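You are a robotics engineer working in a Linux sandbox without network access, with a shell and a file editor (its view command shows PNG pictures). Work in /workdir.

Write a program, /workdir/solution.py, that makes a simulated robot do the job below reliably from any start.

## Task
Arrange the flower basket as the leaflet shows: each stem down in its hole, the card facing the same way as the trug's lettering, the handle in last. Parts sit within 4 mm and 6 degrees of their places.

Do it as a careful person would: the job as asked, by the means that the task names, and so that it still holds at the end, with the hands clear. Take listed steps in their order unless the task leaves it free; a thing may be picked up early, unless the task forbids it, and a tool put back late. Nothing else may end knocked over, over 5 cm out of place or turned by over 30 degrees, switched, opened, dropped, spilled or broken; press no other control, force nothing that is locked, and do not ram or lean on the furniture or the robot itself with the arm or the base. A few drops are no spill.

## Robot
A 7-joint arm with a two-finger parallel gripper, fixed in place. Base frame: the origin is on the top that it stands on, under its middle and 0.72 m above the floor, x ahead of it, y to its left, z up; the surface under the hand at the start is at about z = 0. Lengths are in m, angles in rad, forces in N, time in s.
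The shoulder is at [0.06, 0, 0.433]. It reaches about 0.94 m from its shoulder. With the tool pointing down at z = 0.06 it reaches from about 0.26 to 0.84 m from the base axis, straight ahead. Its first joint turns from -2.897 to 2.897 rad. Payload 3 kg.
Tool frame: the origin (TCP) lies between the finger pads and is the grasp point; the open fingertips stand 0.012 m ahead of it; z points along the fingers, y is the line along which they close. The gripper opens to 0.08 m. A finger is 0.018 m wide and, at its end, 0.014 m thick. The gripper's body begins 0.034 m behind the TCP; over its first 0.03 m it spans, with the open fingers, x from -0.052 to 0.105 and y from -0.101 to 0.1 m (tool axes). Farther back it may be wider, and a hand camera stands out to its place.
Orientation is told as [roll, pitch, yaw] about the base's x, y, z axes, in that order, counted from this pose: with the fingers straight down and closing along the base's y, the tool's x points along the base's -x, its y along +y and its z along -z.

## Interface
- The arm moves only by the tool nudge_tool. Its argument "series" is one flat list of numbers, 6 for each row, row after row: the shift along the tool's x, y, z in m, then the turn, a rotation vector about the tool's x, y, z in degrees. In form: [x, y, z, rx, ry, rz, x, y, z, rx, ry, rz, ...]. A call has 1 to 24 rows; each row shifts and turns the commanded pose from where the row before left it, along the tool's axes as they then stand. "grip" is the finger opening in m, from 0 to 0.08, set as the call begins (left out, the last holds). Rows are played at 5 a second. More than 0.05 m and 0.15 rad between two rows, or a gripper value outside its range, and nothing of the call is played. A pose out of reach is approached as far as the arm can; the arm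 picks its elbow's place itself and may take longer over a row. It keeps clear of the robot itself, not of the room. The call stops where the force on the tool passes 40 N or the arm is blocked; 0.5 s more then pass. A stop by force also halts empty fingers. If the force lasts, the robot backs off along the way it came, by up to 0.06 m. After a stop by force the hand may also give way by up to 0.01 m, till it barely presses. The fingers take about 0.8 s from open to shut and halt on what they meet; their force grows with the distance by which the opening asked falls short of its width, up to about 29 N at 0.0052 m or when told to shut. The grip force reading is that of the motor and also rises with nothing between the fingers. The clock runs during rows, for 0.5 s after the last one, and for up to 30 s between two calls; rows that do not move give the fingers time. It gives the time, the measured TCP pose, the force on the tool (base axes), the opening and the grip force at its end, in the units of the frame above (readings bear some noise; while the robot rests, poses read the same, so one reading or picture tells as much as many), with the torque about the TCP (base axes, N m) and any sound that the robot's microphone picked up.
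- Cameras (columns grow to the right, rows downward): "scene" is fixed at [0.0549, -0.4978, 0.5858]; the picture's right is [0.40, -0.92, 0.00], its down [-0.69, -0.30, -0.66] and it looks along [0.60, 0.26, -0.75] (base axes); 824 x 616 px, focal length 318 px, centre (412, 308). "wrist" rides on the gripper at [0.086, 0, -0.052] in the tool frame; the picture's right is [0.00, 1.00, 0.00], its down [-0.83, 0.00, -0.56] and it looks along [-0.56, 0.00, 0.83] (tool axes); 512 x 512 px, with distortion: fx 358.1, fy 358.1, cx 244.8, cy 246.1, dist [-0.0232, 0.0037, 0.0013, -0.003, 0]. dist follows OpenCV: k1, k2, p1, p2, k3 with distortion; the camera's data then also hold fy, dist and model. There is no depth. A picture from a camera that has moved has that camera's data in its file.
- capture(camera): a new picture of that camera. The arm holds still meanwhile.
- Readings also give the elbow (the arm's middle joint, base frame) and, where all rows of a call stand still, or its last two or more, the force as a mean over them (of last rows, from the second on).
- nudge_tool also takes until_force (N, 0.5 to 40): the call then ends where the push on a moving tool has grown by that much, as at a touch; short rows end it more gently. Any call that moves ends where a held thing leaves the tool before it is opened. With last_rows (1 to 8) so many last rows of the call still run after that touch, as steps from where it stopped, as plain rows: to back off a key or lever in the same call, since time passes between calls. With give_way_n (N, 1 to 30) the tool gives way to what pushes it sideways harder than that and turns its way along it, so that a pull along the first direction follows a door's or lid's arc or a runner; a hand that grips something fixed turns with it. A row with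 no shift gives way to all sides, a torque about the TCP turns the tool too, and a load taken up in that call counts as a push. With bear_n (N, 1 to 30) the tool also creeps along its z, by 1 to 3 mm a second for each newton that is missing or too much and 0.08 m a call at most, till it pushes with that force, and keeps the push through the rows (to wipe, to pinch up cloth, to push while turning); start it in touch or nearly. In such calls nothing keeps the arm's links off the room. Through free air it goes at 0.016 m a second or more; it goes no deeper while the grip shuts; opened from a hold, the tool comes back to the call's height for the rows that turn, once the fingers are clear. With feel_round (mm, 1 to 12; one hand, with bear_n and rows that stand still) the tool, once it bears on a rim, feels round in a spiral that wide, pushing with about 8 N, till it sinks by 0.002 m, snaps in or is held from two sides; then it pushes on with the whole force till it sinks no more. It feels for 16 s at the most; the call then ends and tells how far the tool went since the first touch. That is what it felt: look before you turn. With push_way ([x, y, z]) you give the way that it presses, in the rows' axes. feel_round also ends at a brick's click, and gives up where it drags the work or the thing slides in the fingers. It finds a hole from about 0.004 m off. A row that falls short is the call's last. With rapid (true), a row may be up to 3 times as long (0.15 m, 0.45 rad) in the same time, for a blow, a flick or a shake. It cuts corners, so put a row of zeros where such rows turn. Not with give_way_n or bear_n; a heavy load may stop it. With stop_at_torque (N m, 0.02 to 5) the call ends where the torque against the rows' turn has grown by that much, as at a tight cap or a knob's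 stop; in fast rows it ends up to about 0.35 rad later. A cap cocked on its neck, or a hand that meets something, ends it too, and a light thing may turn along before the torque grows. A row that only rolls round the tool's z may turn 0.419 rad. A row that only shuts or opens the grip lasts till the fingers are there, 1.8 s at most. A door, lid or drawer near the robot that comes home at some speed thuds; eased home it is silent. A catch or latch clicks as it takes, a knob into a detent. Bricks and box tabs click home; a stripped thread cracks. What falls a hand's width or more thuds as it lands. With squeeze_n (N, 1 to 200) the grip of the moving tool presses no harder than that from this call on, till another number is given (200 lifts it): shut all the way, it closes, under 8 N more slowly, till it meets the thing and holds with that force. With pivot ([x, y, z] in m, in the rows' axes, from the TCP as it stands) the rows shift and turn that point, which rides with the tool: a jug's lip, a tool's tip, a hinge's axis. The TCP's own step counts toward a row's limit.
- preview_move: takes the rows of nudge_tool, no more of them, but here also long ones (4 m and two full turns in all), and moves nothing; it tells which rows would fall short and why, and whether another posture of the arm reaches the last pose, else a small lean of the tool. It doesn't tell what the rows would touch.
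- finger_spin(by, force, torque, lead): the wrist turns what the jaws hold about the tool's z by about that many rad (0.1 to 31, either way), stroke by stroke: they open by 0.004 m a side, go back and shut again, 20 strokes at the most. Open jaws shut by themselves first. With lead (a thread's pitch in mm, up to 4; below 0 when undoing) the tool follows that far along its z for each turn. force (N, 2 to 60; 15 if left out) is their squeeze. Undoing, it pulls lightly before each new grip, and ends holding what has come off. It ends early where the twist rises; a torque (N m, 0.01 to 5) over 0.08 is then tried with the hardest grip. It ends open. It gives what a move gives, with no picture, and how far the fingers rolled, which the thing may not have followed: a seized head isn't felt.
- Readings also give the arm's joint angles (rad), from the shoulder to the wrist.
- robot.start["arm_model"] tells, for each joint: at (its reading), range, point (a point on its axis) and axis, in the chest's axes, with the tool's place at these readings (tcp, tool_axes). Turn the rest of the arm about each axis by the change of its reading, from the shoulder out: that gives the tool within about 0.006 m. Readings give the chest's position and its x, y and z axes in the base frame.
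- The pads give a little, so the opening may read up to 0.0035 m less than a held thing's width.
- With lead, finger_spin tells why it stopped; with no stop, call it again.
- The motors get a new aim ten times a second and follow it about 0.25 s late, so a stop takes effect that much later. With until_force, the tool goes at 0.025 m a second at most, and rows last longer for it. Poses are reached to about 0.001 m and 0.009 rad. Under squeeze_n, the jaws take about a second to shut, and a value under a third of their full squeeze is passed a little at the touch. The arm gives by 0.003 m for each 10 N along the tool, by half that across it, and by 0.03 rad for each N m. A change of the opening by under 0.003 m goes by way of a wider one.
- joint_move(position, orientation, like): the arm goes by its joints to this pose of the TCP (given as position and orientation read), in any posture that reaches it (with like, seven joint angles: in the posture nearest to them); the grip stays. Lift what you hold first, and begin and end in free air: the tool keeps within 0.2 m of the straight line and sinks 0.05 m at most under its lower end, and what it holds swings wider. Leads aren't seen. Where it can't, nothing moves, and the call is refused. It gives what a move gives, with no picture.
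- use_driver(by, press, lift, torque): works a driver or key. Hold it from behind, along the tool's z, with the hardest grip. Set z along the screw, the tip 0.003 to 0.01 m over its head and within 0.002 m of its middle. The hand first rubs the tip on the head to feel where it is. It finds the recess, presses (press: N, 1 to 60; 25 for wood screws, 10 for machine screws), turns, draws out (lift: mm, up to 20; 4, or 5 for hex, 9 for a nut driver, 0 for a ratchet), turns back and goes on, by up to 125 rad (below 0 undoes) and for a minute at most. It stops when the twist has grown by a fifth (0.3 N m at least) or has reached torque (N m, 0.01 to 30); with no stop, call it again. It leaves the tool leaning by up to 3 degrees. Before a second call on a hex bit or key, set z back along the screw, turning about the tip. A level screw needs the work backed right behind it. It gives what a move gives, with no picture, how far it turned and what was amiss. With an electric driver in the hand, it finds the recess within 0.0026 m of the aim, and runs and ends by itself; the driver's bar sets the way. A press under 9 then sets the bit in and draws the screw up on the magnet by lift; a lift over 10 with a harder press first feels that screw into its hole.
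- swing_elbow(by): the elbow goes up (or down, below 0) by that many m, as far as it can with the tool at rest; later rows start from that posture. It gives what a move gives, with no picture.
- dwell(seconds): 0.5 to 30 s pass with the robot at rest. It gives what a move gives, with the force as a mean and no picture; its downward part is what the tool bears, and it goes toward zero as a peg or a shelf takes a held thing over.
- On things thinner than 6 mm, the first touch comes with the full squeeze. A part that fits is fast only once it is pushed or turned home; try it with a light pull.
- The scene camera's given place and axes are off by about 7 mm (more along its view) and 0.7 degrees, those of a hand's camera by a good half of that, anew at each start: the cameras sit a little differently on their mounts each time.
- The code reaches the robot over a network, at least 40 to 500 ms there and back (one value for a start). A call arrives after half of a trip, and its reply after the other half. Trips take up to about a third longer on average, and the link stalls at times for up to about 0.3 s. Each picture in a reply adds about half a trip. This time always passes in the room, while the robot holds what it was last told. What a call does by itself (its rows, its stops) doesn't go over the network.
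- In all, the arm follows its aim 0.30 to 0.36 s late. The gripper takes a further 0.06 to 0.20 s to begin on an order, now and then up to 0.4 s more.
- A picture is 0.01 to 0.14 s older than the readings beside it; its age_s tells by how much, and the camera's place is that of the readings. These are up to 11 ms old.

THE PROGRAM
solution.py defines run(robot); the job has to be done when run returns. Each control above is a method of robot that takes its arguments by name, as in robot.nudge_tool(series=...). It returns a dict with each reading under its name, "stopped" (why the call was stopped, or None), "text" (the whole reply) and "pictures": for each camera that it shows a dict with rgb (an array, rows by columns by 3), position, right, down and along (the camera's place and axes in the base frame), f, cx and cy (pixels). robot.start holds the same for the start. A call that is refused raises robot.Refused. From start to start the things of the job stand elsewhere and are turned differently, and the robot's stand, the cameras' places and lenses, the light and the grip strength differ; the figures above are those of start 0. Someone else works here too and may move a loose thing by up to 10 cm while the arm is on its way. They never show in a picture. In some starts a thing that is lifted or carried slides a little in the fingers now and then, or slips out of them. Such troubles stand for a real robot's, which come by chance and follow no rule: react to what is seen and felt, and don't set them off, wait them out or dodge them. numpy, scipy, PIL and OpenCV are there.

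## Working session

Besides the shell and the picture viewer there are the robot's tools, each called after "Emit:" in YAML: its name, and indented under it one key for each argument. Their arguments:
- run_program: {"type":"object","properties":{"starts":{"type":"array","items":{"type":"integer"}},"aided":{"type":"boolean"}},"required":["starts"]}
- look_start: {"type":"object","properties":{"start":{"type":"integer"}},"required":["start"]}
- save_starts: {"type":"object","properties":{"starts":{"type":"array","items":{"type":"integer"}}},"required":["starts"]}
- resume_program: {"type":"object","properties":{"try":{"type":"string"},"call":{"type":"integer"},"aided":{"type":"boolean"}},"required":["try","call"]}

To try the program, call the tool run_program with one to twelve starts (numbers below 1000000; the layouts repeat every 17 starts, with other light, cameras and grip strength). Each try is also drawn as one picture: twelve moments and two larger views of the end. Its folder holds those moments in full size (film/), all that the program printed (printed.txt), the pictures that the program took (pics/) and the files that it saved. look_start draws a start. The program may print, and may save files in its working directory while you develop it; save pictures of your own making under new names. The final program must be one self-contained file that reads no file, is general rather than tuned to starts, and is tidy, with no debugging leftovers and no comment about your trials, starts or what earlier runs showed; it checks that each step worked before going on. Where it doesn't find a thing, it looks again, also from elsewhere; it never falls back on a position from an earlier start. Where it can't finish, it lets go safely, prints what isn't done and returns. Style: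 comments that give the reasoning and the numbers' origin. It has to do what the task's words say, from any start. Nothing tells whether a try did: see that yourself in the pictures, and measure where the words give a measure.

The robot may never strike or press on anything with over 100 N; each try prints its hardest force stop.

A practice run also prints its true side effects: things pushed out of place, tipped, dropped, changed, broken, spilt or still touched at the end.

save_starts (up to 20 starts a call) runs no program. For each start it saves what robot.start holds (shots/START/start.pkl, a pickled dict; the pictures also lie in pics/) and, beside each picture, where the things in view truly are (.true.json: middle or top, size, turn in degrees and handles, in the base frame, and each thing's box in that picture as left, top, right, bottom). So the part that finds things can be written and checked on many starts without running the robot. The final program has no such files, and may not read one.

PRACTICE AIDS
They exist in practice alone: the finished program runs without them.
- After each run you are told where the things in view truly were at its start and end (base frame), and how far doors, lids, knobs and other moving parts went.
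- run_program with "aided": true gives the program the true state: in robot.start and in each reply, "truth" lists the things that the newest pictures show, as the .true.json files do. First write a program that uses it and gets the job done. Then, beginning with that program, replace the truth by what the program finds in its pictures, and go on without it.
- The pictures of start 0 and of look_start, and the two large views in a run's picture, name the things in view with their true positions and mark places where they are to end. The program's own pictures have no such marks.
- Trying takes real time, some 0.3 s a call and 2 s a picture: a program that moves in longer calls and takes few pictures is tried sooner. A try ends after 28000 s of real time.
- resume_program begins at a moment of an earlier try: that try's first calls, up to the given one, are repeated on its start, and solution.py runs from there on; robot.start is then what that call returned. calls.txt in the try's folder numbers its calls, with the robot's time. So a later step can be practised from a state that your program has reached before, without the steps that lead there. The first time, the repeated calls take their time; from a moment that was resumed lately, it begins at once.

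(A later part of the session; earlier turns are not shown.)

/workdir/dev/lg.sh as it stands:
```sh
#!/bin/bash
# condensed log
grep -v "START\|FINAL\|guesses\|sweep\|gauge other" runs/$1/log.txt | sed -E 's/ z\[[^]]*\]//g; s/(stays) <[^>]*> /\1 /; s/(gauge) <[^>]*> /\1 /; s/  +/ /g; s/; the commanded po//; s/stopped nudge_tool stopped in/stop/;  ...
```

Emit:
run_program:
  starts: [17,19,20,21,22,23,24,25,26,27,28,35]
  aided: true

```text
start 17: the program ran to its end; ended at 1298 s after 565 calls; force stops 0; side effects: none; picture: runs/014_start17/film.png
truly, at the start (base frame, m): blue wooden trug middle [0.238, -0.425, 0.025], turned 6.0 degrees; green foam brick middle [0.205, -0.728, 0.037], turned -72.0 degrees; red chenille rose middle [0.465, -0.087, 0.01], turned -11.0 degrees; red chenille rose middle [0.356, -0.046, 0.023], turned 171.0 degrees; pink chenille rose middle [0.152, -0.256, 0.009], turned -171.0 degrees; pink chenille rose middle [0.431, -0.47, 0.015], turned -39.0 degrees; white chenille daisy middle [0.218, -0.119, 0.02], turned -5.0 degrees; white chenille daisy middle [0.415, -0.268, 0.012], turned -25.0 degrees; chenille lavender sprig middle [0.383, -0.094, 0.081], turned -90.0 degrees; chenille lavender sprig middle [0.382, -0.195, 0.081], turned -90.0 degrees; chenille sunflower middle [0.401, 0.038, 0.015], turned -99.0 degrees; greeting card pick middle [0.279, -0.703, 0.045], turned -72.0 degrees; cane handle middle [0.324, -0.688, 0.109], turned -72.0 degrees
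truly, at the end (base frame, m): blue wooden trug middle [0.238, -0.425, 0.025], turned 6.0 degrees; green foam brick middle [0.239, -0.424, 0.041], turned 6.0 degrees; red chenille rose middle [0.162, -0.447, 0.078], turned -47.0 degrees; red chenille rose middle [0.321, -0.433, 0.078], turned -91.0 degrees; pink chenille rose middle [0.202, -0.443, 0.078], turned 59.0 degrees; pink chenille rose middle [0.281, -0.435, 0.078], turned -91.0 degrees; white chenille daisy middle [0.276, -0.406, 0.096], turned -133.0 degrees; white chenille daisy middle [0.2, -0.41, 0.096], turned 168.0 degrees; chenille lavender sprig middle [0.315, -0.398, 0.114], turned -76.0 degrees; chenille lavender sprig middle [0.158, -0.412, 0.114], turned 148.0 degrees; chenille sunflower middle [0.239, -0.407, 0.113], turned 0.0 degrees; greeting card pick middle [0.241, -0.442, 0.079], turned 5.0 degrees; cane handle middle [0.235, -0.394, 0.1], turned -174.0 degrees; basket leaflet middle [0.568, -0.34, 0.133], turned -90.0 degrees; handle board middle [0.258, -0.71, 0.018], turned -72.0 degrees; flower board middle [0.308, -0.145, 0.017], turned -90.0 degrees
undone 0 cpu 255 calls 565

start 19: the program ran to its end; ended at 60 s after 34 calls; force stops 0; side effects: none; picture: runs/014_start19/film.png
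truly, at the start (base frame, m): blue wooden trug middle [0.33, 0.143, 0.025], turned -87.0 degrees; green foam brick middle [0.263, -0.148, 0.037], turned -94.0 degrees; red chenille rose middle [0.431, 0.48, 0.015], turned 149.0 degrees; red chenille rose middle [0.43, 0.172, 0.015], turned -49.0 degrees; pink chenille rose middle [0.315, 0.683, 0.036], turned 36.0 degrees; pink chenille rose middle [0.437, 0.382, 0.015], turned -174.0 degrees; white chenille daisy middle [0.283, 0.648, 0.011], turned 178.0 degrees; white chenille daisy middle [0.193, 0.16, 0.012], turned 171.0 degrees; chenille lavender sprig middle [0.379, 0.499, 0.081], turned -92.0 degrees; chenille lavender sprig middle [0.374, 0.398, 0.081], turned -92.0 degrees; chenille sunflower middle [0.398, 0.566, 0.019], turned 123.0 degrees; greeting card pick middle [0.341, -0.154, 0.045], turned -94.0 degrees; cane handle middle [0.388, -0.157, 0.109], turned -94.0 degrees; basket leaflet middle [0.568, 0.26, 0.133], turned -90.0 degrees; flower board middle [0.302, 0.45, 0.017], turned -92.0 degrees
truly, at the end (base frame, m): green foam brick middle [0.263, -0.148, 0.037], turned -94.0 degrees; pink chenille rose middle [0.315, 0.683, 0.036], turned 36.0 degrees; pink chenille rose middle [0.437, 0.382, 0.015], turned -174.0 degrees; white chenille daisy middle [0.283, 0.648, 0.011], turned 178.0 degrees; white chenille daisy middle [0.193, 0.16, 0.012], turned 171.0 degrees; chenille sunflower middle [0.398, 0.566, 0.019], turned 123.0 degrees; flower board middle [0.302, 0.45, 0.017], turned -92.0 degrees
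EXC Trouble('the trug, the boards and the leaflet were not all found')
undone 12 cpu 16 calls 34

start 20: the program ran to its end; ended at 30 s after 16 calls; force stops 0; side effects: none; picture: runs/014_start20/film.png
truly, at the start (base frame, m): blue wooden trug middle [0.225, 0.383, 0.025], turned 1.0 degrees; green foam brick middle [0.281, -0.062, 0.037], turned 115.0 degrees; red chenille rose middle [0.254, 0.49, 0.015], turned 53.0 degrees; red chenille rose middle [0.14, 0.818, 0.015], turned 175.0 degrees; pink chenille rose middle [0.394, 0.478, 0.015], turned 128.0 degrees; pink chenille rose middle [0.194, 0.712, 0.023], turned 66.0 degrees; white chenille daisy middle [0.168, 0.474, 0.012], turned -136.0 degrees; white chenille daisy middle [0.175, 0.292, 0.017], turned 15.0 degrees; chenille lavender sprig middle [0.388, 0.707, 0.081], turned -91.0 degrees; chenille lavender sprig middle [0.384, 0.606, 0.081], turned -91.0 degrees; chenille sunflower middle [0.205, 0.574, 0.019], turned -24.0 degrees; greeting card pick middle [0.329, 0.019, 0.045], turned -71.0 degrees; cane handle middle [0.373, 0.034, 0.109], turned -71.0 degrees
truly, at the end (base frame, m): blue wooden trug middle [0.225, 0.383, 0.025], turned 1.0 degrees; green foam brick middle [0.281, -0.062, 0.037], turned 115.0 degrees; red chenille rose middle [0.254, 0.49, 0.015], turned 53.0 degrees; red chenille rose middle [0.14, 0.818, 0.015], turned 175.0 degrees; pink chenille rose middle [0.394, 0.478, 0.015], turned 128.0 degrees; pink chenille rose middle [0.194, 0.712, 0.023], turned 66.0 degrees; white chenille daisy middle [0.168, 0.474, 0.012], turned -136.0 degrees; white chenille daisy middle [0.175, 0.292, 0.017], turned 15.0 degrees; chenille lavender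 sprig middle [0.388, 0.707, 0.081], turned -91.0 degrees; chenille lavender sprig middle [0.384, 0.606, 0.081], turned -91.0 degrees; chenille sunflower middle [0.205, 0.574, 0.019], turned -24.0 degrees; greeting card pick middle [0.329, 0.019, 0.045], turned -71.0 degrees; cane handle middle [0.373, 0.034, 0.109], turned -71.0 degrees; handle board middle [0.307, 0.011, 0.018], turned -71.0 degrees
EXC Trouble('the trug, the boards and the leaflet were not all found')
undone 12 cpu 60 calls 16

start 21: the simulator could not run this start; take another

start 22: the program ran to its end; ended at 59 s after 29 calls; force stops 0; side effects: none; picture: runs/014_start22/film.png
truly, at the start (base frame, m): blue wooden trug middle [0.12, 0.366, 0.025], turned 175.0 degrees; green foam brick middle [0.279, 0.043, 0.037], turned -71.0 degrees; red chenille rose middle [0.259, 0.546, 0.023], turned -180.0 degrees; red chenille rose middle [0.195, 0.286, 0.015], turned 40.0 degrees; pink chenille rose middle [0.352, 0.458, 0.015], turned 44.0 degrees; pink chenille rose middle [0.322, 0.282, 0.015], turned -68.0 degrees; white chenille daisy middle [0.198, 0.711, 0.015], turned -148.0 degrees; white chenille daisy middle [0.167, 0.594, 0.016], turned -113.0 degrees; chenille lavender sprig middle [0.377, 0.657, 0.081], turned -98.0 degrees; chenille lavender sprig middle [0.362, 0.557, 0.081], turned -98.0 degrees; chenille sunflower middle [0.416, 0.743, 0.019], turned -82.0 degrees; greeting card pick middle [0.353, 0.068, 0.045], turned -71.0 degrees; cane handle middle [0.397, 0.084, 0.109], turned -71.0 degrees
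truly, at the end (base frame, m): blue wooden trug middle [0.12, 0.366, 0.025], turned 175.0 degrees; green foam brick middle [0.279, 0.043, 0.037], turned -71.0 degrees; red chenille rose middle [0.259, 0.546, 0.023], turned -180.0 degrees; red chenille rose middle [0.195, 0.286, 0.015], turned 40.0 degrees; pink chenille rose middle [0.352, 0.458, 0.015], turned 44.0 degrees; pink chenille rose middle [0.322, 0.282, 0.015], turned -68.0 degrees; white chenille daisy middle [0.198, 0.711, 0.015], turned -148.0 degrees; white chenille daisy middle [0.167, 0.594, 0.016], turned -113.0 degrees; chenille lavender sprig middle [0.377, 0.657, 0.081], turned -98.0 degrees; chenille lavender sprig middle [0.362, 0.557, 0.081], turned -98.0 degrees; chenille sunflower middle [0.416, 0.743, 0.019], turned -82.0 degrees; cane handle middle [0.397, 0.084, 0.109], turned -71.0 degrees
EXC Trouble('the trug, the boards and the leaflet were not all found')
undone 12 cpu 23 calls 29

start 23: the simulator could not run this start; take another

start 24: the program ran to its end; ended at 1030 s after 473 calls; force stops 0; side effects: none; picture: runs/014_start24/film.png
truly, at the start (base frame, m): blue wooden trug middle [0.392, 0.15, 0.025], turned 78.0 degrees; green foam brick middle [0.271, -0.216, 0.037], turned 65.0 degrees; red chenille rose middle [0.247, 0.536, 0.023], turned -1.0 degrees; red chenille rose middle [0.163, 0.524, 0.015], turned 40.0 degrees; pink chenille rose middle [0.212, 0.339, 0.015], turned 49.0 degrees; pink chenille rose middle [0.183, 0.134, 0.015], turned -42.0 degrees; white chenille daisy middle [0.195, 0.414, 0.011], turned -51.0 degrees; white chenille daisy middle [0.264, 0.193, 0.012], turned -30.0 degrees; chenille lavender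 sprig middle [0.408, 0.535, 0.081], turned -86.0 degrees; chenille lavender sprig middle [0.413, 0.434, 0.081], turned -86.0 degrees; chenille sunflower middle [0.292, 0.442, 0.036], turned -54.0 degrees; greeting card pick middle [0.352, -0.18, 0.045], turned -104.0 degrees; cane handle middle [0.398, -0.191, 0.109], turned -104.0 degrees; flower board middle [0.336, 0.48, 0.017], turned -86.0 degrees
truly, at the end (base frame, m): blue wooden trug middle [0.392, 0.15, 0.025], turned 78.0 degrees; green foam brick middle [0.392, 0.151, 0.041], turned -102.0 degrees; red chenille rose middle [0.25, 0.548, 0.018], turned 7.0 degrees; red chenille rose middle [0.39, 0.07, 0.078], turned 135.0 degrees; pink chenille rose middle [0.398, 0.108, 0.078], turned 180.0 degrees; pink chenille rose middle [0.417, 0.186, 0.078], turned 15.0 degrees; white chenille daisy middle [0.195, 0.414, 0.011], turned -51.0 degrees; white chenille daisy middle [0.264, 0.193, 0.012], turned -30.0 degrees; chenille lavender sprig middle [0.418, 0.537, 0.081], turned -88.0 degrees; chenille lavender sprig middle [0.42, 0.435, 0.081], turned -88.0 degrees; chenille sunflower middle [0.302, 0.443, 0.037], turned -55.0 degrees; greeting card pick middle [0.41, 0.147, 0.079], turned 78.0 degrees; cane handle middle [0.398, -0.192, 0.109], turned -104.0 degrees; flower board middle [0.344, 0.484, 0.017], turned -88.0 degrees; folded lilac baby t-shirt middle [0.117, 0.859, 0.03], turned -89.0 degrees; folded lilac baby t-shirt middle [0.12, 0.863, 0.01], turned -91.0 degrees
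Trying again: the fingers did not get the pink rose.
Trying again: the fingers did not get the red rose.
Trying again: the fingers did not get the red rose.
Trying again: the fingers did not get the red rose.
Trying again: the fingers did not get the red rose.
Trying again: the fingers did not get the red rose.
Trying again: the fingers did not get the red rose.
Trying again: the fingers did not get the red rose.
Trying again: the fingers did not get the red rose.
Trying again: the fingers did not get the red rose.
Trying again: the fingers did not get the red rose.
EXC Trouble('a step failed too often')
undone 7 cpu 227 calls 473

start 25: the program ran to its end; ended at 317 s after 144 calls; force stops 0; side effects: none; picture: runs/014_start25/film.png
truly, at the start (base frame, m): blue wooden trug middle [0.355, 0.256, 0.025], turned -83.0 degrees; green foam brick middle [0.349, -0.098, 0.037], turned 92.0 degrees; red chenille rose middle [0.148, 0.636, 0.015], turned -1.0 degrees; red chenille rose middle [0.36, 0.73, 0.015], turned 119.0 degrees; pink chenille rose middle [0.214, 0.717, 0.015], turned -129.0 degrees; pink chenille rose middle [0.201, 0.388, 0.015], turned 102.0 degrees; white chenille daisy middle [0.35, 0.583, 0.06], turned 6.0 degrees; white chenille daisy middle [0.225, 0.314, 0.012], turned 160.0 degrees; chenille lavender sprig middle [0.385, 0.607, 0.08], turned -90.0 degrees; chenille lavender sprig middle [0.382, 0.505, 0.081], turned -90.0 degrees; chenille sunflower middle [0.417, 0.436, 0.03], turned -90.0 degrees; greeting card pick middle [0.425, -0.085, 0.045], turned -102.0 degrees; cane handle middle [0.471, -0.095, 0.109], turned -102.0 degrees; flower board middle [0.308, 0.555, 0.017], turned -90.0 degrees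; basket leaflet middle [0.573, 0.35, 0.133], turned -91.0 degrees
truly, at the end (base frame, m): blue wooden trug middle [0.355, 0.256, 0.025], turned -83.0 degrees; green foam brick middle [0.354, 0.255, 0.041], turned 97.0 degrees; red chenille rose middle [0.148, 0.636, 0.015], turned -1.0 degrees; red chenille rose middle [0.36, 0.73, 0.015], turned 119.0 degrees; pink chenille rose middle [0.214, 0.717, 0.015], turned -129.0 degrees; pink chenille rose middle [0.201, 0.388, 0.015], turned 102.0 degrees; white chenille daisy middle [0.35, 0.583, 0.06], turned 5.0 degrees; white chenille daisy middle [0.225, 0.314, 0.012], turned 160.0 degrees; chenille lavender sprig middle [0.385, 0.607, 0.08], turned -91.0 degrees; chenille lavender sprig middle [0.381, 0.505, 0.081], turned -90.0 degrees; chenille sunflower middle [0.421, 0.44, 0.019], turned -90.0 degrees; greeting card pick middle [0.437, 0.26, 0.003], turned -67.0 degrees; cane handle middle [0.471, -0.095, 0.109], turned -102.0 degrees; basket leaflet middle [0.587, 0.346, 0.133], turned -93.0 degrees; flower board middle [0.308, 0.555, 0.017], turned -90.0 degrees; handle board middle [0.402, -0.081, 0.018], turned -102.0 degrees
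Trying again: the arm found no way.
Trying again: there is no room to set the card down as it is held.
Trying again: there is no room to set the card down as it is held.
Trying again: there is no room to set the card down as it is held.
Trying again: there is no room to set the card down as it is held.
Trying again: there is no room to set the card down as it is held.
Trying again: there is no room to set the card down as it is held.
Trying again: there is no room to set the card down as it is held.
Trying again: there is no room to set the card down as it is held.
Trying again: there is no room to set the card down as it is held.
EXC Trouble('a step failed too often')
undone 11 cpu 90 calls 144

start 26: the program ran to its end; ended at 246 s after 95 calls; force stops 0; side effects: none; picture: runs/014_start26/film.png
truly, at the start (base frame, m): blue wooden trug middle [0.373, 0.046, 0.025], turned -132.0 degrees; green foam brick middle [0.139, -0.245, 0.037], turned 33.0 degrees; red chenille rose middle [0.576, 0.115, 0.023], turned -169.0 degrees; red chenille rose middle [0.33, 0.238, 0.015], turned 178.0 degrees; pink chenille rose middle [0.769, 0.32, 0.023], turned -112.0 degrees; pink chenille rose middle [0.508, 0.268, 0.044], turned 39.0 degrees; white chenille daisy middle [0.781, 0.179, 0.012], turned 34.0 degrees; white chenille daisy middle [0.523, 0.389, 0.016], turned -135.0 degrees; chenille lavender sprig middle [0.699, 0.253, 0.081], turned -134.0 degrees; chenille lavender sprig middle [0.628, 0.181, 0.081], turned -134.0 degrees; chenille sunflower middle [0.345, 0.31, 0.015], turned 125.0 degrees; cane handle middle [0.239, -0.315, 0.109], turned -147.0 degrees; basket leaflet middle [0.612, -0.114, 0.133], turned -135.0 degrees
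truly, at the end (base frame, m): blue wooden trug middle [0.373, 0.046, 0.025], turned -132.0 degrees; green foam brick middle [0.469, -0.026, 0.029], turned 54.0 degrees; red chenille rose middle [0.576, 0.115, 0.023], turned -169.0 degrees; red chenille rose middle [0.33, 0.238, 0.015], turned 178.0 degrees; white chenille daisy middle [0.781, 0.179, 0.012], turned 34.0 degrees; chenille lavender sprig middle [0.699, 0.253, 0.081], turned -134.0 degrees; chenille sunflower middle [0.345, 0.31, 0.015], turned 125.0 degrees; greeting card pick middle [0.214, -0.275, 0.045], turned -147.0 degrees; cane handle middle [0.239, -0.315, 0.109], turned -147.0 degrees; basket leaflet middle [0.612, -0.114, 0.133], turned -135.0 degrees; flower board middle [0.61, 0.268, 0.017], turned -134.0 degrees; handle board middle [0.201, -0.256, 0.018], turned -147.0 degrees
Trying again: the arm found no way.
Trying again: there is no room to set the brick down as it is held.
Trying again: there is no room to set the brick down as it is held.
Trying again: there is no room to set the brick down as it is held.
Trying again: there is no room to set the brick down as it is held.
Trying again: there is no room to set the brick down as it is held.
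Trying again: there is no room to set the brick down as it is held.
Trying again: there is no room to set the brick down as it is held.
Trying again: there is no room to set the brick down as it is held.
Trying again: there is no room to set the brick down as it is held.
EXC Trouble('a step failed too often')
undone 12 cpu 120 calls 95

start 27: the program ran to its end; ended at 309 s after 138 calls; force stops 0; side effects: none; picture: runs/014_start27/film.png
truly, at the start (base frame, m): blue wooden trug middle [0.502, 0.269, 0.025], turned -103.0 degrees; green foam brick middle [0.778, 0.284, 0.037], turned -12.0 degrees; red chenille rose middle [0.285, 0.424, 0.023], turned -1.0 degrees; red chenille rose middle [0.264, 0.371, 0.023], turned 27.0 degrees; pink chenille rose middle [0.386, 0.177, 0.015], turned 99.0 degrees; pink chenille rose middle [0.335, 0.389, 0.015], turned -146.0 degrees; white chenille daisy middle [0.267, 0.183, 0.012], turned 119.0 degrees; white chenille daisy middle [0.025, 0.27, 0.016], turned -86.0 degrees; chenille lavender sprig middle [0.094, 0.383, 0.081], turned 0.0 degrees; chenille lavender sprig middle [0.195, 0.381, 0.081], turned 0.0 degrees; chenille sunflower middle [-0.026, 0.339, 0.019], turned -151.0 degrees; greeting card pick middle [0.777, 0.376, 0.045], turned 13.0 degrees; cane handle middle [0.766, 0.421, 0.109], turned 13.0 degrees; basket leaflet middle [0.34, 0.568, 0.133], turned 0.0 degrees
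truly, at the end (base frame, m): blue wooden trug middle [0.502, 0.269, 0.025], turned -103.0 degrees; green foam brick middle [0.501, 0.268, 0.041], turned -103.0 degrees; red chenille rose middle [0.285, 0.424, 0.023], turned -1.0 degrees; red chenille rose middle [0.264, 0.371, 0.023], turned 27.0 degrees; pink chenille rose middle [0.386, 0.177, 0.015], turned 99.0 degrees; pink chenille rose middle [0.335, 0.389, 0.015], turned -146.0 degrees; white chenille daisy middle [0.267, 0.183, 0.012], turned 119.0 degrees; white chenille daisy middle [0.025, 0.27, 0.016], turned -86.0 degrees; chenille lavender sprig middle [0.094, 0.383, 0.081], turned 0.0 degrees; chenille lavender sprig middle [0.195, 0.381, 0.081], turned 0.0 degrees; chenille sunflower middle [-0.026, 0.339, 0.019], turned -151.0 degrees; greeting card pick middle [0.777, 0.376, 0.045], turned 13.0 degrees; cane handle middle [0.766, 0.421, 0.109], turned 13.0 degrees; handle board middle [0.782, 0.353, 0.018], turned 13.0 degrees
Trying again: the card is out of the hand's reach.
Trying again: the card is out of the hand's reach.
Trying again: the card is out of the hand's reach.
Trying again: the card is out of the hand's reach.
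Trying again: the card is out of the hand's reach.
Trying again: the card is out of the hand's reach.
Trying again: the card is out of the hand's reach.
Trying again: the card is out of the hand's reach.
Trying again: the card is out of the hand's reach.
Trying again: the card is out of the hand's reach.
EXC Trouble('a step failed too often')
undone 11 cpu 107 calls 138

start 28: the program ran to its end; ended at 4132 s after 1834 calls; force stops 0; side effects: basket lavender on the floor; picture: runs/014_start28/film.png
truly, at the start (base frame, m): blue wooden trug middle [0.433, -0.015, 0.025], turned -133.0 degrees; green foam brick middle [0.211, -0.317, 0.037], turned -144.0 degrees; red chenille rose middle [0.779, 0.233, 0.023], turned -112.0 degrees; red chenille rose middle [0.333, 0.081, 0.015], turned -59.0 degrees; pink chenille rose middle [0.783, 0.361, 0.015], turned 134.0 degrees; pink chenille rose middle [0.403, 0.103, 0.015], turned -121.0 degrees; white chenille daisy middle [0.461, 0.16, 0.016], turned 75.0 degrees; white chenille daisy middle [0.593, 0.081, 0.016], turned 144.0 degrees; chenille lavender sprig middle [0.736, 0.199, 0.081], turned -134.0 degrees; chenille lavender sprig middle [0.665, 0.127, 0.081], turned -134.0 degrees; chenille sunflower middle [0.531, -0.062, 0.015], turned 145.0 degrees; greeting card pick middle [0.308, -0.322, 0.045], turned -117.0 degrees; cane handle middle [0.35, -0.344, 0.109], turned -117.0 degrees; handle board middle [0.288, -0.312, 0.018], turned -117.0 degrees
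truly, at the end (base frame, m): blue wooden trug middle [0.433, -0.015, 0.025], turned -133.0 degrees; green foam brick middle [0.434, -0.014, 0.041], turned -133.0 degrees; red chenille rose middle [0.368, -0.061, 0.078], turned 121.0 degrees; red chenille rose middle [0.476, 0.057, 0.078], turned -30.0 degrees; pink chenille rose middle [0.395, -0.031, 0.078], turned -164.0 degrees; pink chenille rose middle [0.45, 0.028, 0.078], turned -135.0 degrees; white chenille daisy middle [0.421, -0.054, 0.096], turned -34.0 degrees; white chenille daisy middle [0.471, 0.004, 0.096], turned -30.0 degrees; chenille lavender sprig middle [-0.45, 0.197, -0.711], turned -82.0 degrees; chenille lavender sprig middle [0.665, 0.127, 0.081], turned -134.0 degrees; chenille sunflower middle [0.447, -0.027, 0.113], turned -173.0 degrees; greeting card pick middle [0.422, -0.001, 0.079], turned -134.0 degrees; cane handle middle [0.35, -0.344, 0.109], turned -117.0 degrees
Trying again: the pink rose is no longer where it was.
Trying again: the sunflower is no longer where it was.
Trying again: no card was found.
Trying again: no card was found.
Trying again: no card was found.
Trying again: no card was found.
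Trying again: the sunflower is not in its place.
Trying again: no card was found.
Trying again: no card was found.
Trying again: no card was found.
Trying again: the arm found no way.
Trying again: the arm found no way.
EXC Trouble('a step failed too often')
undone 7 cpu 1096 calls 1834

start 35: the program ran to its end; ended at 563 s after 252 calls; force stops 0; side effects: none; picture: runs/014_start35/film.png
truly, at the start (base frame, m): blue wooden trug middle [0.363, 0.003, 0.025], turned -51.0 degrees; green foam brick middle [0.619, -0.2, 0.037], turned 107.0 degrees; red chenille rose middle [0.196, 0.021, 0.015], turned -34.0 degrees; red chenille rose middle [0.317, 0.316, 0.01], turned 13.0 degrees; pink chenille rose middle [0.301, -0.043, 0.015], turned 89.0 degrees; pink chenille rose middle [0.206, 0.442, 0.015], turned -111.0 degrees; white chenille daisy middle [0.39, 0.206, 0.012], turned -170.0 degrees; white chenille daisy middle [0.203, 0.114, 0.016], turned -50.0 degrees; chenille lavender sprig middle [0.196, 0.346, 0.081], turned -45.0 degrees; chenille lavender sprig middle [0.266, 0.273, 0.081], turned -45.0 degrees; chenille sunflower middle [0.124, 0.398, 0.019], turned -156.0 degrees; greeting card pick middle [0.688, -0.155, 0.045], turned -74.0 degrees; cane handle middle [0.733, -0.142, 0.109], turned -74.0 degrees; basket leaflet middle [0.5, 0.302, 0.133], turned -45.0 degrees
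truly, at the end (base frame, m): blue wooden trug middle [0.363, 0.003, 0.025], turned -51.0 degrees; green foam brick middle [0.364, 0.002, 0.041], turned 129.0 degrees; red chenille rose middle [0.416, -0.331, 0.015], turned 112.0 degrees; red chenille rose middle [0.317, 0.316, 0.01], turned 13.0 degrees; pink chenille rose middle [0.301, -0.043, 0.015], turned 89.0 degrees; pink chenille rose middle [0.206, 0.442, 0.015], turned -111.0 degrees; white chenille daisy middle [0.39, 0.206, 0.012], turned -170.0 degrees; white chenille daisy middle [0.203, 0.114, 0.016], turned -50.0 degrees; chenille lavender sprig middle [0.196, 0.346, 0.081], turned -45.0 degrees; chenille lavender sprig middle [0.266, 0.273, 0.081], turned -45.0 degrees; chenille sunflower middle [0.124, 0.398, 0.019], turned -156.0 degrees; greeting card pick middle [0.504, -0.09, 0.003], turned -162.0 degrees; cane handle middle [0.734, -0.141, 0.109], turned -74.0 degrees; handle board middle [0.667, -0.161, 0.018], turned -74.0 degrees
Trying again: the fingers did not get the daisy.
Trying again: the fingers did not get the daisy.
Trying again: the card slipped out.
Trying again: the card is out of the hand's reach.
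Trying again: the card is out of the hand's reach.
Trying again: the card is out of the hand's reach.
Trying again: the card is out of the hand's reach.
Trying again: the card is out of the hand's reach.
Trying again: the card is out of the hand's reach.
Trying again: the card is out of the hand's reach.
Trying again: the card is out of the hand's reach.
Trying again: the card is out of the hand's reach.
EXC Trouble('a step failed too often')
undone 11 cpu 168 calls 252
```

```bash
cd /workdir; for k in 19 20 22; do echo "== $k"; cut -c1-220 runs/014_start$k/log.txt | grep -v "FINAL" | head -50; done
```

```text
== 19
[3|3|4] sweep [ 0.31  -0.08   0.015] 286 170
[5|7|4] sweep [0.31  0.46  0.015] 170 45
[7|11|5] sweep [0.4   0.85  0.015] 45 1
[8|11|6] big <flower board [0.303 0.446 0.017] z[0. 0. 1.] err[ 1.3 -3.8 -0. ] dtilt0 dyaw-179.7> 0.83
[8|11|6] big <flower board [ 0.319 -0.158  0.017] z[ 0. -0.  1.] FALSE? dtilt0 dyaw177.7> 0.77
[9|11|6] sweep [ 0.4   -0.44   0.015] 148 148
[13|20|7] sweep [0.04  0.28  0.015] 117 87
[17|27|8] sweep [0.01  0.82  0.015] 87 59
[17|27|9] sweep [ 0.19  -0.47   0.015] 59 59
[22|38|10] sweep [0.58  0.28  0.015] 45 29
[27|46|11] sweep [ 0.01  -0.26   0.015] 29 16
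[28|48|11] sweep [ 0.58  -0.32   0.015] 16 16
[28|48|12] big <flower board [0.303 0.446 0.017] z[0. 0. 1.] err[ 1.4 -3.8 -0. ] dtilt0 dyaw-179.7> 0.874
[28|48|12] big <flower board [ 0.319 -0.158  0.017] z[ 0. -0.  1.] FALSE? dtilt0 dyaw177.7> 0.77
[29|48|13] sweep [ 0.49  -0.5    0.015] 345 345
[29|48|13] sweep [ 0.16  -0.53   0.015] 277 277
[29|48|13] sweep [ 0.67  -0.32   0.015] 214 214
[29|48|13] sweep [-0.05  -0.44   0.015] 160 160
[29|48|13] sweep [ 0.76  -0.05   0.015] 123 123
[31|56|14]   POSTURE off [-0.28  0.    0.29 -0.   -0.01  0.01  0.  ]
[33|58|14] sweep [0.76  0.55  0.015] 93 53
[34|60|14] sweep [ 0.34  -0.59   0.015] 53 53
[34|60|14] sweep [ 0.67  -0.5    0.015] 29 29
[34|60|15] sweep [-0.17  -0.32   0.015] 19 19
[34|60|15] big <flower board [0.303 0.446 0.017] z[0. 0. 1.] err[ 1.4 -3.8 -0. ] dtilt0 dyaw-179.7> 0.874
[34|60|16] big <flower board [ 0.319 -0.158  0.017] z[ 0. -0.  1.] FALSE? dtilt0 dyaw177.7> 0.77
[34|60|16] Traceback (most recent call last):
  File "solution.py", line 2751, in run
    world.survey(); _dump(world,'world.pkl')
    ~~~~~~~~~~~~^^
  File "solution.py", line 1636, in survey
    self._find_room()
    ~~~~~~~~~~~~~~~^^
  File "solution.py", line 1655, in _find_room
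    raise Trouble("the trug, the boards and the leaflet were not all found")
<run_path>.Trouble: the trug, the boards and the leaflet were not all found

[34|60|16] cpu 15.6
== 20
[4|5|4] sweep [0.31  0.64  0.015] 249 127
[7|10|5] sweep [0.31  0.01  0.015] 127 21
[10|14|6] sweep [0.19  0.34  0.015] 21 0
[11|14|6] big <trug [0.22  0.384 0.025] z[0. 0. 1.] err[-5.4  1.2 -0. ] dtilt0 dyaw0.3> 0.87
[11|14|7] big <flower board [0.309 0.664 0.017] z[0. 0. 1.] err[-3.   5.6 -0. ] dtilt0 dyaw-180.0> 0.829
[11|14|7] big <flower board [0.301 0.012 0.017] z[0. 0. 1.] FALSE? dtilt0 dyaw-160.0> 0.793
[11|14|7] big <leaflet [0.485 0.473 0.133] z[ 0. -0.  1.]> 0.527
[15|22|10] sweep [ 0.4   -0.35   0.015] 108 40
[15|22|13] sweep [0.07  0.88  0.015] 40 40
[15|22|16] sweep [0.61  0.73  0.015] 15 15
[15|22|16] big <trug [0.22  0.384 0.025] z[0. 0. 1.] err[-5.4  1.2 -0. ] dtilt0 dyaw0.3> 0.87
[15|22|16] big <flower board [0.309 0.664 0.017] z[0. 0. 1.] err[-3.   5.6 -0. ] dtilt0 dyaw-180.0> 0.829
[15|22|16] big <flower board [0.301 0.012 0.017] z[0. 0. 1.] FALSE? dtilt0 dyaw-160.0> 0.793
[15|22|17] big <leaflet [0.485 0.473 0.133] z[ 0. -0.  1.]> 0.527
[16|22|20] sweep [-0.05   0.82   0.015] 395 395
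[16|22|31] sweep [-0.2    0.31   0.015] 332 332
[16|22|34] sweep [0.7   0.31  0.015] 286 286
[16|22|34] sweep [ 0.76  -0.02   0.015] 241 241
[16|22|40] sweep [-0.17   0.58   0.015] 205 205
[16|22|44] sweep [-0.05  -0.26   0.015] 167 167
[16|22|46] sweep [0.73  0.58  0.015] 136 136
[16|22|52] sweep [-0.17   0.1    0.015] 107 107
[16|22|55] sweep [0.07  0.94  0.015] 87 87
[16|22|56] sweep [ 0.73  -0.32   0.015] 71 71
[16|22|56] sweep [ 0.52  -0.53   0.015] 55 55
[16|22|59] sweep [0.64  0.73  0.015] 40 40
[16|22|59] sweep [0.73  0.13  0.015] 32 32
[16|22|59] big <trug [0.22  0.384 0.025] z[0. 0. 1.] err[-5.4  1.2 -0. ] dtilt0 dyaw0.3> 0.87
[16|22|60] big <flower board [0.309 0.664 0.017] z[0. 0. 1.] err[-3.   5.6 -0. ] dtilt0 dyaw-180.0> 0.829
[16|22|60] big <flower board [0.301 0.012 0.017] z[0. 0. 1.] FALSE? dtilt0 dyaw-160.0> 0.793
[16|22|60] big <leaflet [0.485 0.473 0.133] z[ 0. -0.  1.]> 0.527
[16|22|60] Traceback (most recent call last):
  File "solution.py", line 2751, in run
    world.survey(); _dump(world,'world.pkl')
    ~~~~~~~~~~~~^^
  File "solution.py", line 1636, in survey
    self._find_room()
    ~~~~~~~~~~~~~~~^^
  File "solution.py", line 1655, in _find_room
    raise Trouble("the trug, the boards and the leaflet were not all found")
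<run_path>.Trouble: the trug, the boards and the leaflet were not all found

[16|22|60] cpu 60.2
== 22
[4|5|4] sweep [0.34  0.07  0.015] 234 126
[7|11|5] sweep [0.31  0.61  0.015] 126 22
[9|14|5] sweep [0.07  0.37  0.015] 22 0
[10|14|6] big <trug [0.12  0.368 0.025] z[0. 0. 1.] err[0.3 1.9 0. ] dtilt0 dyaw-0.2> 0.843
[10|14|6] big <flower board [0.294 0.618 0.017] z[-0. -0.  1.] err[-2.3  1.6  0. ] dtilt0 dyaw-179.6> 0.882
[10|14|6] big <flower board [0.329 0.064 0.017] z[-0.  0.  1.] FALSE? dtilt0 dyaw-152.9> 0.829
[10|14|6] big <leaflet [0.634 0.67  0.133] z[-0. -0.  1.] FALSE? dtilt0 dyaw-64.2> 0.452
[10|14|6] big <leaflet [0.596 0.542 0.133] z[0. 0. 1.] FALSE? dtilt0 dyaw-28.6> 0.378
[13|20|7] sweep [ 0.16  -0.26   0.015] 48 33
[15|24|8] sweep [0.67  0.07  0.015] 33 24
[17|27|8] sweep [0.58  0.43  0.015] 24 12
[22|37|9] sweep [0.19  0.97  0.015] 12 5
[22|37|10] big <trug [0.12  0.368 0.025] z[0. 0. 1.] err[0.3 1.9 0. ] dtilt0 dyaw-0.2> 0.843
[22|37|10] big <flower board [0.294 0.618 0.017] z[-0. -0.  1.] err[-2.3  1.6  0. ] dtilt0 dyaw-179.6> 0.882
[22|37|10] big <flower board [0.329 0.064 0.017] z[-0.  0.  1.] FALSE? dtilt0 dyaw-152.9> 0.829
[22|37|11] big <leaflet [0.68  0.566 0.133] z[ 0. -0.  1.] FALSE? dtilt0 dyaw-107.7> 0.441
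[22|37|11] big <leaflet [0.668 0.689 0.133] z[-0.  0.  1.] FALSE? dtilt0 dyaw-64.5> 0.415
[22|37|11] big <leaflet [0.664 0.472 0.133] z[ 0. -0.  1.] FALSE? dtilt0 dyaw119.4> 0.375
[24|41|11] sweep [ 0.67  -0.26   0.015] 220 220
[24|41|11] sweep [ 0.34  -0.44   0.015] 169 169
[24|41|12] sweep [ 0.79  -0.05   0.015] 128 128
[26|44|12] sweep [-0.17   0.67   0.015] 92 52
[27|46|12] sweep [ 0.52  -0.38   0.015] 52 52
[27|46|12] sweep [ 0.13  -0.41   0.015] 33 33
[29|58|21] sweep [-0.23   0.07   0.015] 14 4
[29|58|22] big <trug [0.12  0.368 0.025] z[0. 0. 1.] err[0.3 1.9 0. ] dtilt0 dyaw-0.2> 0.843
[29|58|22] big <flower board [0.294 0.618 0.017] z[-0. -0.  1.] err[-2.3  1.6  0. ] dtilt0 dyaw-179.6> 0.882
[29|58|22] big <flower board [0.329 0.064 0.017] z[-0.  0.  1.] FALSE? dtilt0 dyaw-152.9> 0.829
[29|58|23] big <leaflet [0.68  0.566 0.133] z[ 0. -0.  1.] FALSE? dtilt0 dyaw-107.7> 0.441
[29|58|23] big <leaflet [0.668 0.689 0.133] z[-0.  0.  1.] FALSE? dtilt0 dyaw-64.5> 0.415
[29|58|23] big <leaflet [0.664 0.472 0.133] z[ 0. -0.  1.] FALSE? dtilt0 dyaw119.4> 0.375
[29|58|23] Traceback (most recent call last):
  File "solution.py", line 2751, in run
    world.survey(); _dump(world,'world.pkl')
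    ~~~~~~~~~~~~^^
  File "solution.py", line 1636, in survey
    self._find_room()
    ~~~~~~~~~~~~~~~^^
  File "solution.py", line 1655, in _find_room
    raise Trouble("the trug, the boards and the leaflet were not all found")
<run_path>.Trouble: the trug, the boards and the leaflet were not all found

[29|58|23] cpu 23.2
```

```bash
cd /workdir && cat tmp/dryA.txt tmp/dryB.txt | grep -v "PLAN\|LAY ANEW" | tail -60
```

```text
   SHORT [ 0.2742 -0.0269  0.1703]
END 5 undone 0 t 658 cpu 172 calls 280 pics 69
LAYOUT 7
END 7 undone 0 t 715 cpu 193 calls 298 pics 73
LAYOUT 9
END 9 undone 0 t 662 cpu 199 calls 284 pics 69
LAYOUT 11
END 11 undone 0 t 722 cpu 171 calls 304 pics 76
LAYOUT 13
END 13 undone 0 t 737 cpu 175 calls 313 pics 76
Traceback (most recent call last):
  File "/workdir/dev/t_dry.py", line 39, in <module>
    w=pw(RUNS[int(k)]); R=Fake(int(k)); T0=time.process_time(); job=Job(R); job.world.things=w.things; job.world.walls=w.walls; job.world.unseen=0.08
         ~~~~^^^^^^^^
KeyError: 15
LAYOUT 16
END 16 undone 0 t 769 cpu 153 calls 312 pics 76
LAYOUT 4
END 4 undone 0 t 720 cpu 151 calls 315 pics 72
LAYOUT 6
END 6 undone 0 t 609 cpu 142 calls 257 pics 63
LAYOUT 8
END 8 undone 0 t 702 cpu 172 calls 301 pics 74
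LAYOUT 10
Trying again: the card is out of the hand's reach.
  [43|23] MISHAP the card is out of the hand's reach
Trying again: the card is out of the hand's reach.
  [50|31] MISHAP the card is out of the hand's reach
Trying again: the card is out of the hand's reach.
  [56|39] MISHAP the card is out of the hand's reach
Trying again: the card is out of the hand's reach.
  [61|46] MISHAP the card is out of the hand's reach
Trying again: the card is out of the hand's reach.
  [66|54] MISHAP the card is out of the hand's reach
Trying again: the card is out of the hand's reach.
  [71|62] MISHAP the card is out of the hand's reach
Trying again: the card is out of the hand's reach.
  [75|70] MISHAP the card is out of the hand's reach
Trying again: the card is out of the hand's reach.
  [80|77] MISHAP the card is out of the hand's reach
Trying again: the card is out of the hand's reach.
  [84|85] MISHAP the card is out of the hand's reach
Trying again: the card is out of the hand's reach.
  [89|92] MISHAP the card is out of the hand's reach
Traceback (most recent call last):
  File "/workdir/dev/t_dry.py", line 41, in <module>
    try: job.build()
         ~~~~~~~~~^^
  File "/workdir/parts/95_job.py", line 168, in build
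    raise Trouble("a step failed too often")
Trouble: a step failed too often
END 10 undone 11 t 94 cpu 94 calls 39 pics 25
LAYOUT 12
   SHORT [0.4245 0.2278 0.1083]
END 12 undone 0 t 772 cpu 210 calls 325 pics 74
Traceback (most recent call last):
  File "/workdir/dev/t_dry.py", line 39, in <module>
    w=pw(RUNS[int(k)]); R=Fake(int(k)); T0=time.process_time(); job=Job(R); job.world.things=w.things; job.world.walls=w.walls; job.world.unseen=0.08
         ~~~~^^^^^^^^
KeyError: 14
```

```bash
cd /workdir && ls runs/014_start19 runs/014_start19/pics | head -40; dev/lg.sh 014_start17 190 | tail -75
```

```text
runs/014_start19:
calls.txt
end.pkl
film
film.png
log.txt
pics
printed.txt
solution.py

runs/014_start19/pics:
000_scene.json
000_scene.png
000_wrist.json
000_wrist.png
001_scene.json
001_scene.png
003_wrist.json
003_wrist.png
006_wrist.json
006_wrist.png
008_wrist.json
008_wrist.png
009_scene.json
009_scene.png
010_scene.json
010_scene.png
015_wrist.json
015_wrist.png
020_wrist.json
020_wrist.png
027_wrist.json
027_wrist.png
033_wrist.json
033_wrist.png
035_scene.json
035_scene.png
040_wrist.json
040_wrist.png
[453|1082|216] stays <brick [ 0.24 -0.424 0.041] err[0.9 0.2 0. ] dtilt0 dyaw-0.2> 2 0.337 0.424 0.000621
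[453|1082|216] present <brick [ 0.239 -0.424 0.041] err[ 0.5 -0. 0. ] dtilt0 dyaw-0.4> 13 16 0.615
[458|1090|216] above <lavender [ 0.317 -0.4 0.147] err[-1.6 -0.1 0.2] dtilt-1>
[460|1097|216] felt <lavender [ 0.317 -0.401 0.115] err[-1.5 0. 0.5] dtilt-1> [0.4 0.6] depth 28 of 0.028 [-1.3 0.1 2.6]
[465|1107|217] stays <trug [ 0.238 -0.425 0.025] err[ 0.5 -0.2 0. ] dtilt0 dyaw-0.3> 1 0.69 0.546 0.000341
[465|1107|217] stays <brick [ 0.24 -0.424 0.041] err[0.7 0. 0. ] dtilt0 dyaw0.4> 1 0.28 0.42 0.00068
[465|1107|217] present <brick [ 0.239 -0.424 0.041] err[0.3 0.1 0. ] dtilt0 dyaw0.7> 10 16 0.8
[465|1107|217] present <lavender [ 0.317 -0.4 0.115] err[ 2.4 -0.1 0.5] dtilt-3> 36 36 0.754
[472|1121|223] stays <trug [ 0.238 -0.425 0.025] err[ 0.4 -0.1 0. ] dtilt0 dyaw-0.5> 4 0.603 0.728 0.000652
[472|1121|224] stays <brick [ 0.24 -0.424 0.041] err[0.9 0.2 0. ] dtilt0 dyaw0.3> 4 0.543 0.391 0.000763
[472|1121|224] stays <brick [ 0.24 -0.424 0.041] err[0.9 0.1 0. ] dtilt0 dyaw0.3> 2 0.68 0.409 0.000167
[472|1121|224] stays <card [ 0.242 -0.442 0.079] err[ 0.5 0.4 -0.2] dtilt-2 dyaw1.3> 2 0.609 0.8 0.00164
[472|1121|225] present <pink rose [ 0.202 -0.443 0.078] err[-0.5 -0.4 -0. ] dtilt-4> 24 24 0.634
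[472|1121|225] present <pink rose [ 0.281 -0.436 0.078] err[ 0.2 -1.1 -0. ] dtilt-3> 48 24 0.949
[472|1121|225] present <red rose [ 0.162 -0.447 0.078] err[-0.3 -0.1 -0. ] dtilt-4> 45 24 0.777
[472|1121|225] present <red rose [ 0.321 -0.432 0.078] err[ 0. 0.5 -0. ] dtilt-3> 48 24 0.989
[472|1121|225] present <daisy [ 0.199 -0.412 0.096] err[-1.4 -1.6 -0. ] dtilt-3> 31 18 0.819
[472|1121|225] present <daisy [ 0.278 -0.404 0.096] err[ 1.3 1.7 -0. ] dtilt-3> 16 18 0.744
[472|1121|225] present <sunflower [ 0.238 -0.408 0.113] err[-0.6 1.1 -0. ] dtilt-1> 18 18 0.788
[472|1121|225] present <lavender [ 0.159 -0.415 0.114] err[3.8 2.8 0.5] dtilt-3> 36 36 0.391
[472|1121|225] present <lavender [ 0.318 -0.401 0.114] err[ 3.1 -0.6 0.5] dtilt-3> 36 36 0.646
[472|1121|228] PLAN handle in the trug 0.205 <handle [ 0.324 -0.688 0.109] err[-0.4 0.9 -0.1] dtilt0 dyaw0.2> 20/w14/z195/o40
[475|1132|229] stays <handle [ 0.324 -0.688 0.109] err[ 0.5 1.4 -0.1] dtilt0 dyaw0.4> 1 0.526 1 0.00215
[477|1138|229] reached <handle [ 0.324 -0.688 0.109] err[ 0.5 1.4 -0.1] dtilt0 dyaw0.4> [-0.3 0.1 0.2] [-0.7 -0.7 0.1]
[478|1140|229] gripped 0.0137 0.014
[483|1150|230] gauge rigid 0.999 0.809
[483|1150|230] gauge <handle [ 0.29 -0.375 0.283] err[-0.6 0.1 0.5] dtilt0 dyaw179.6> [ 0.8 -0.1 -0.7] [0.1 0.2 0.1] 0.0137
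[487|1156|231] stays <trug [ 0.238 -0.425 0.025] err[ 0.3 -0.4 0. ] dtilt0 dyaw-0.5> 2 0.629 0.902 0.000337
[487|1156|232] stays <brick [ 0.24 -0.424 0.041] err[0.9 0. 0. ] dtilt0 dyaw0.3> 2 0.367 0.5 0.000202
[487|1156|232] present <brick [ 0.24 -0.424 0.041] err[ 0.9 -0.1 0. ] dtilt0 dyaw0.3> 14 16 0.231
[492|1164|232] above <handle [ 0.238 -0.425 0.156] err[ 0.7 -7. -0.2] dtilt-4 dyaw179.6>
[493|1167|232] stop row 10: touch [1.0, -0.6, 0.8]
[493|1167|232] felt <handle [ 0.239 -0.425 0.151] err[ 1.2 -7.4 -0.4] dtilt-5 dyaw179.7> [-0.7 0.1] depth 0.44 of 0.028 [ 1. -0.6 0.8]
[499|1175|232] above <handle [ 0.236 -0.425 0.154] err[ 1.3 -7.5 -0.5] dtilt-5 dyaw179.5>
[500|1178|232] stop row 10: touch [0.8, -1.1, 0.1]
[500|1178|232] felt <handle [ 0.237 -0.426 0.15 ] err[ 1.6 -7.8 -0.6] dtilt-5 dyaw179.7> [1.7 0.3] depth 0.642 of 0.028 [ 0.8 -1.1 0.1]
[506|1185|232] above <handle [ 0.238 -0.424 0.154] err[ 1.2 -8.2 -0. ] dtilt-5 dyaw179.6>
[507|1188|232] stop row 9: touchs [0.1, 0.4, 0.4]
[507|1188|232] felt <handle [ 0.237 -0.425 0.15 ] err[ 1.2 -8.6 -0.9] dtilt-6 dyaw179.7> [ 1.1 -0.9] depth 0.941 of 0.028 [0.1 0.4 0.4]
[513|1196|232] above <handle [ 0.243 -0.424 0.154] err[ 1.3 -9.6 -0.7] dtilt-6 dyaw179.8>
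[514|1198|232] stop row 10: touch [-0.2, 0.0, 0.5]
[514|1198|232] felt <handle [ 0.243 -0.425 0.15 ] err[ 1.5 -10. -1. ] dtilt-6 dyaw-179.7> [-5.2 0.4] depth 1.04 of 0.028 [-0.2 0. 0.5]
[520|1206|232] above <handle [ 0.232 -0.427 0.154] err[ 1.3 -10.6 -1.6] dtilt-7 dyaw-179.6>
[521|1209|232] stop row 10: touch [0.7, -0.3, 0.0]
[521|1209|232] felt <handle [ 0.233 -0.426 0.149] err[ 1.9 -12.2 -1.5] dtilt-7 dyaw-179.6> [5.4 0.6] depth 1.54 of 0.028 [ 0.7 -0.3 0. ]
[526|1215|232] above <handle [ 0.233 -0.424 0.154] err[ 2.2 -12.1 -1.7] dtilt-7 dyaw-179.6>
[527|1218|232] stop row 10: touch [-0.4, -1.1, 1.3]
[527|1218|232] felt <handle [ 0.233 -0.425 0.149] err[ 2.4 -13.4 -0.9] dtilt-8 dyaw-179.6> [ 5. -0.2] depth 1.94 of 0.028 [-0.4 -1.1 1.3]
[532|1229|236] gauge rigid 0.55 0.433
[532|1229|236] gauge <handle [ 0.291 -0.371 0.283] err[ 2. -17.5 -2.1] dtilt-11 dyaw179.7> [ 0.1 0.3 -0.9] [-0.6 0.3 -0.1] 0.0133
[536|1236|237] stays <trug [ 0.238 -0.425 0.025] err[ 0.2 -0.4 0. ] dtilt0 dyaw-0.4> 2 0.737 0.867 0.000173
[536|1236|237] stays <brick [ 0.24 -0.424 0.041] err[ 0.7 -0. 0. ] dtilt0 dyaw-0.6> 2 0.348 0.489 0.000268
[536|1236|237] present <brick [ 0.24 -0.424 0.041] err[ 0.7 -0.1 0. ] dtilt0 dyaw-0.7> 14 16 0.246
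[541|1243|237] above <handle [ 0.239 -0.426 0.156] err[ 2.6 -23.9 -3.1] dtilt-15 dyaw179.8>
[543|1250|237] felt <handle [ 0.239 -0.425 0.123] err[ 2.5 -23.1 -3.4] dtilt-15 dyaw179.8> [-0.3 -0.2] depth 28.4 of 0.028 [ 1. -0.4 -0.3]
[550|1263|240] stays <trug [ 0.238 -0.425 0.025] err[ 0.5 -0. 0. ] dtilt0 dyaw-0.5> 2 0.685 0.769 0.000492
[550|1263|240] stays <brick [ 0.24 -0.424 0.041] err[ 1. 0.3 -0. ] dtilt0 dyaw-0.6> 2 0.538 0.429 0.000351
[550|1263|241] stays <handle [ 0.238 -0.426 0.123] err[ 3. -31.6 23. ] dtilt-12 dyaw179.4> 2 0.112 0.981 0.00185
[550|1263|241] present <handle [ 0.238 -0.425 0.123] err[ 3.4 -30.9 23. ] dtilt-12 dyaw179.7> 13 7 0.544
[565|1298|252] stays <trug [ 0.238 -0.425 0.025] err[ 0.5 0. -0. ] dtilt0 dyaw-0.5> 4 0.598 0.66 9.64e-05
[565|1298|253] stays <brick [ 0.24 -0.424 0.041] err[ 1. 0.2 -0. ] dtilt1 dyaw-0.5> 4 0.488 0.362 0.000323
[565|1298|253] stays <brick [ 0.24 -0.424 0.041] err[ 1. 0.2 -0. ] dtilt2 dyaw-0.5> 2 0.65 0.399 7.61e-05
[565|1298|254] stays <card [ 0.242 -0.442 0.079] err[ 0.7 0.2 -0.3] dtilt-0 dyaw1.5> 2 0.669 0.805 0.000543
[565|1298|254] present <pink rose [ 0.202 -0.444 0.078] err[-0.2 -0.6 -0.1] dtilt-1> 45 24 0.597
[565|1298|254] present <pink rose [ 0.281 -0.436 0.078] err[ 0.3 -0.9 -0.1] dtilt-0> 48 24 0.854
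[565|1298|254] present <red rose [ 0.162 -0.447 0.078] err[ 0. -0.4 -0.1] dtilt-1> 45 24 0.819
[565|1298|254] present <red rose [ 0.321 -0.432 0.078] err[ 0.1 1. -0.1] dtilt-0> 48 24 0.975
[565|1298|254] present <daisy [ 0.199 -0.412 0.096] err[-1.3 -1.8 -0.1] dtilt-0> 18 18 0.688
[565|1298|254] present <daisy [ 0.278 -0.404 0.096] err[ 2.3 1.9 -0.1] dtilt-0> 18 18 0.6
[565|1298|254] present <sunflower [ 0.238 -0.408 0.113] err[-0.5 -0.9 -0.1] dtilt2> 33 18 0.494
[565|1298|254] present <lavender [ 0.159 -0.416 0.114] err[ 0.9 -3.6 0.4] dtilt-0> 108 36 0.566
[565|1298|254] present <lavender [ 0.318 -0.4 0.114] err[ 3. -2.2 0.4] dtilt-1> 36 36 0.509
[565|1298|255] stays <handle [ 0.238 -0.426 0.123] err[ 3.3 -31.7 22.8] dtilt-10 dyaw179.5> 2 0.111 0.981 0.00151
[565|1298|255] present <handle [ 0.238 -0.425 0.123] err[ 3.5 -31.1 22.9] dtilt-10 dyaw179.8> 13 7 0.531
[565|1298|255] cpu 255
```

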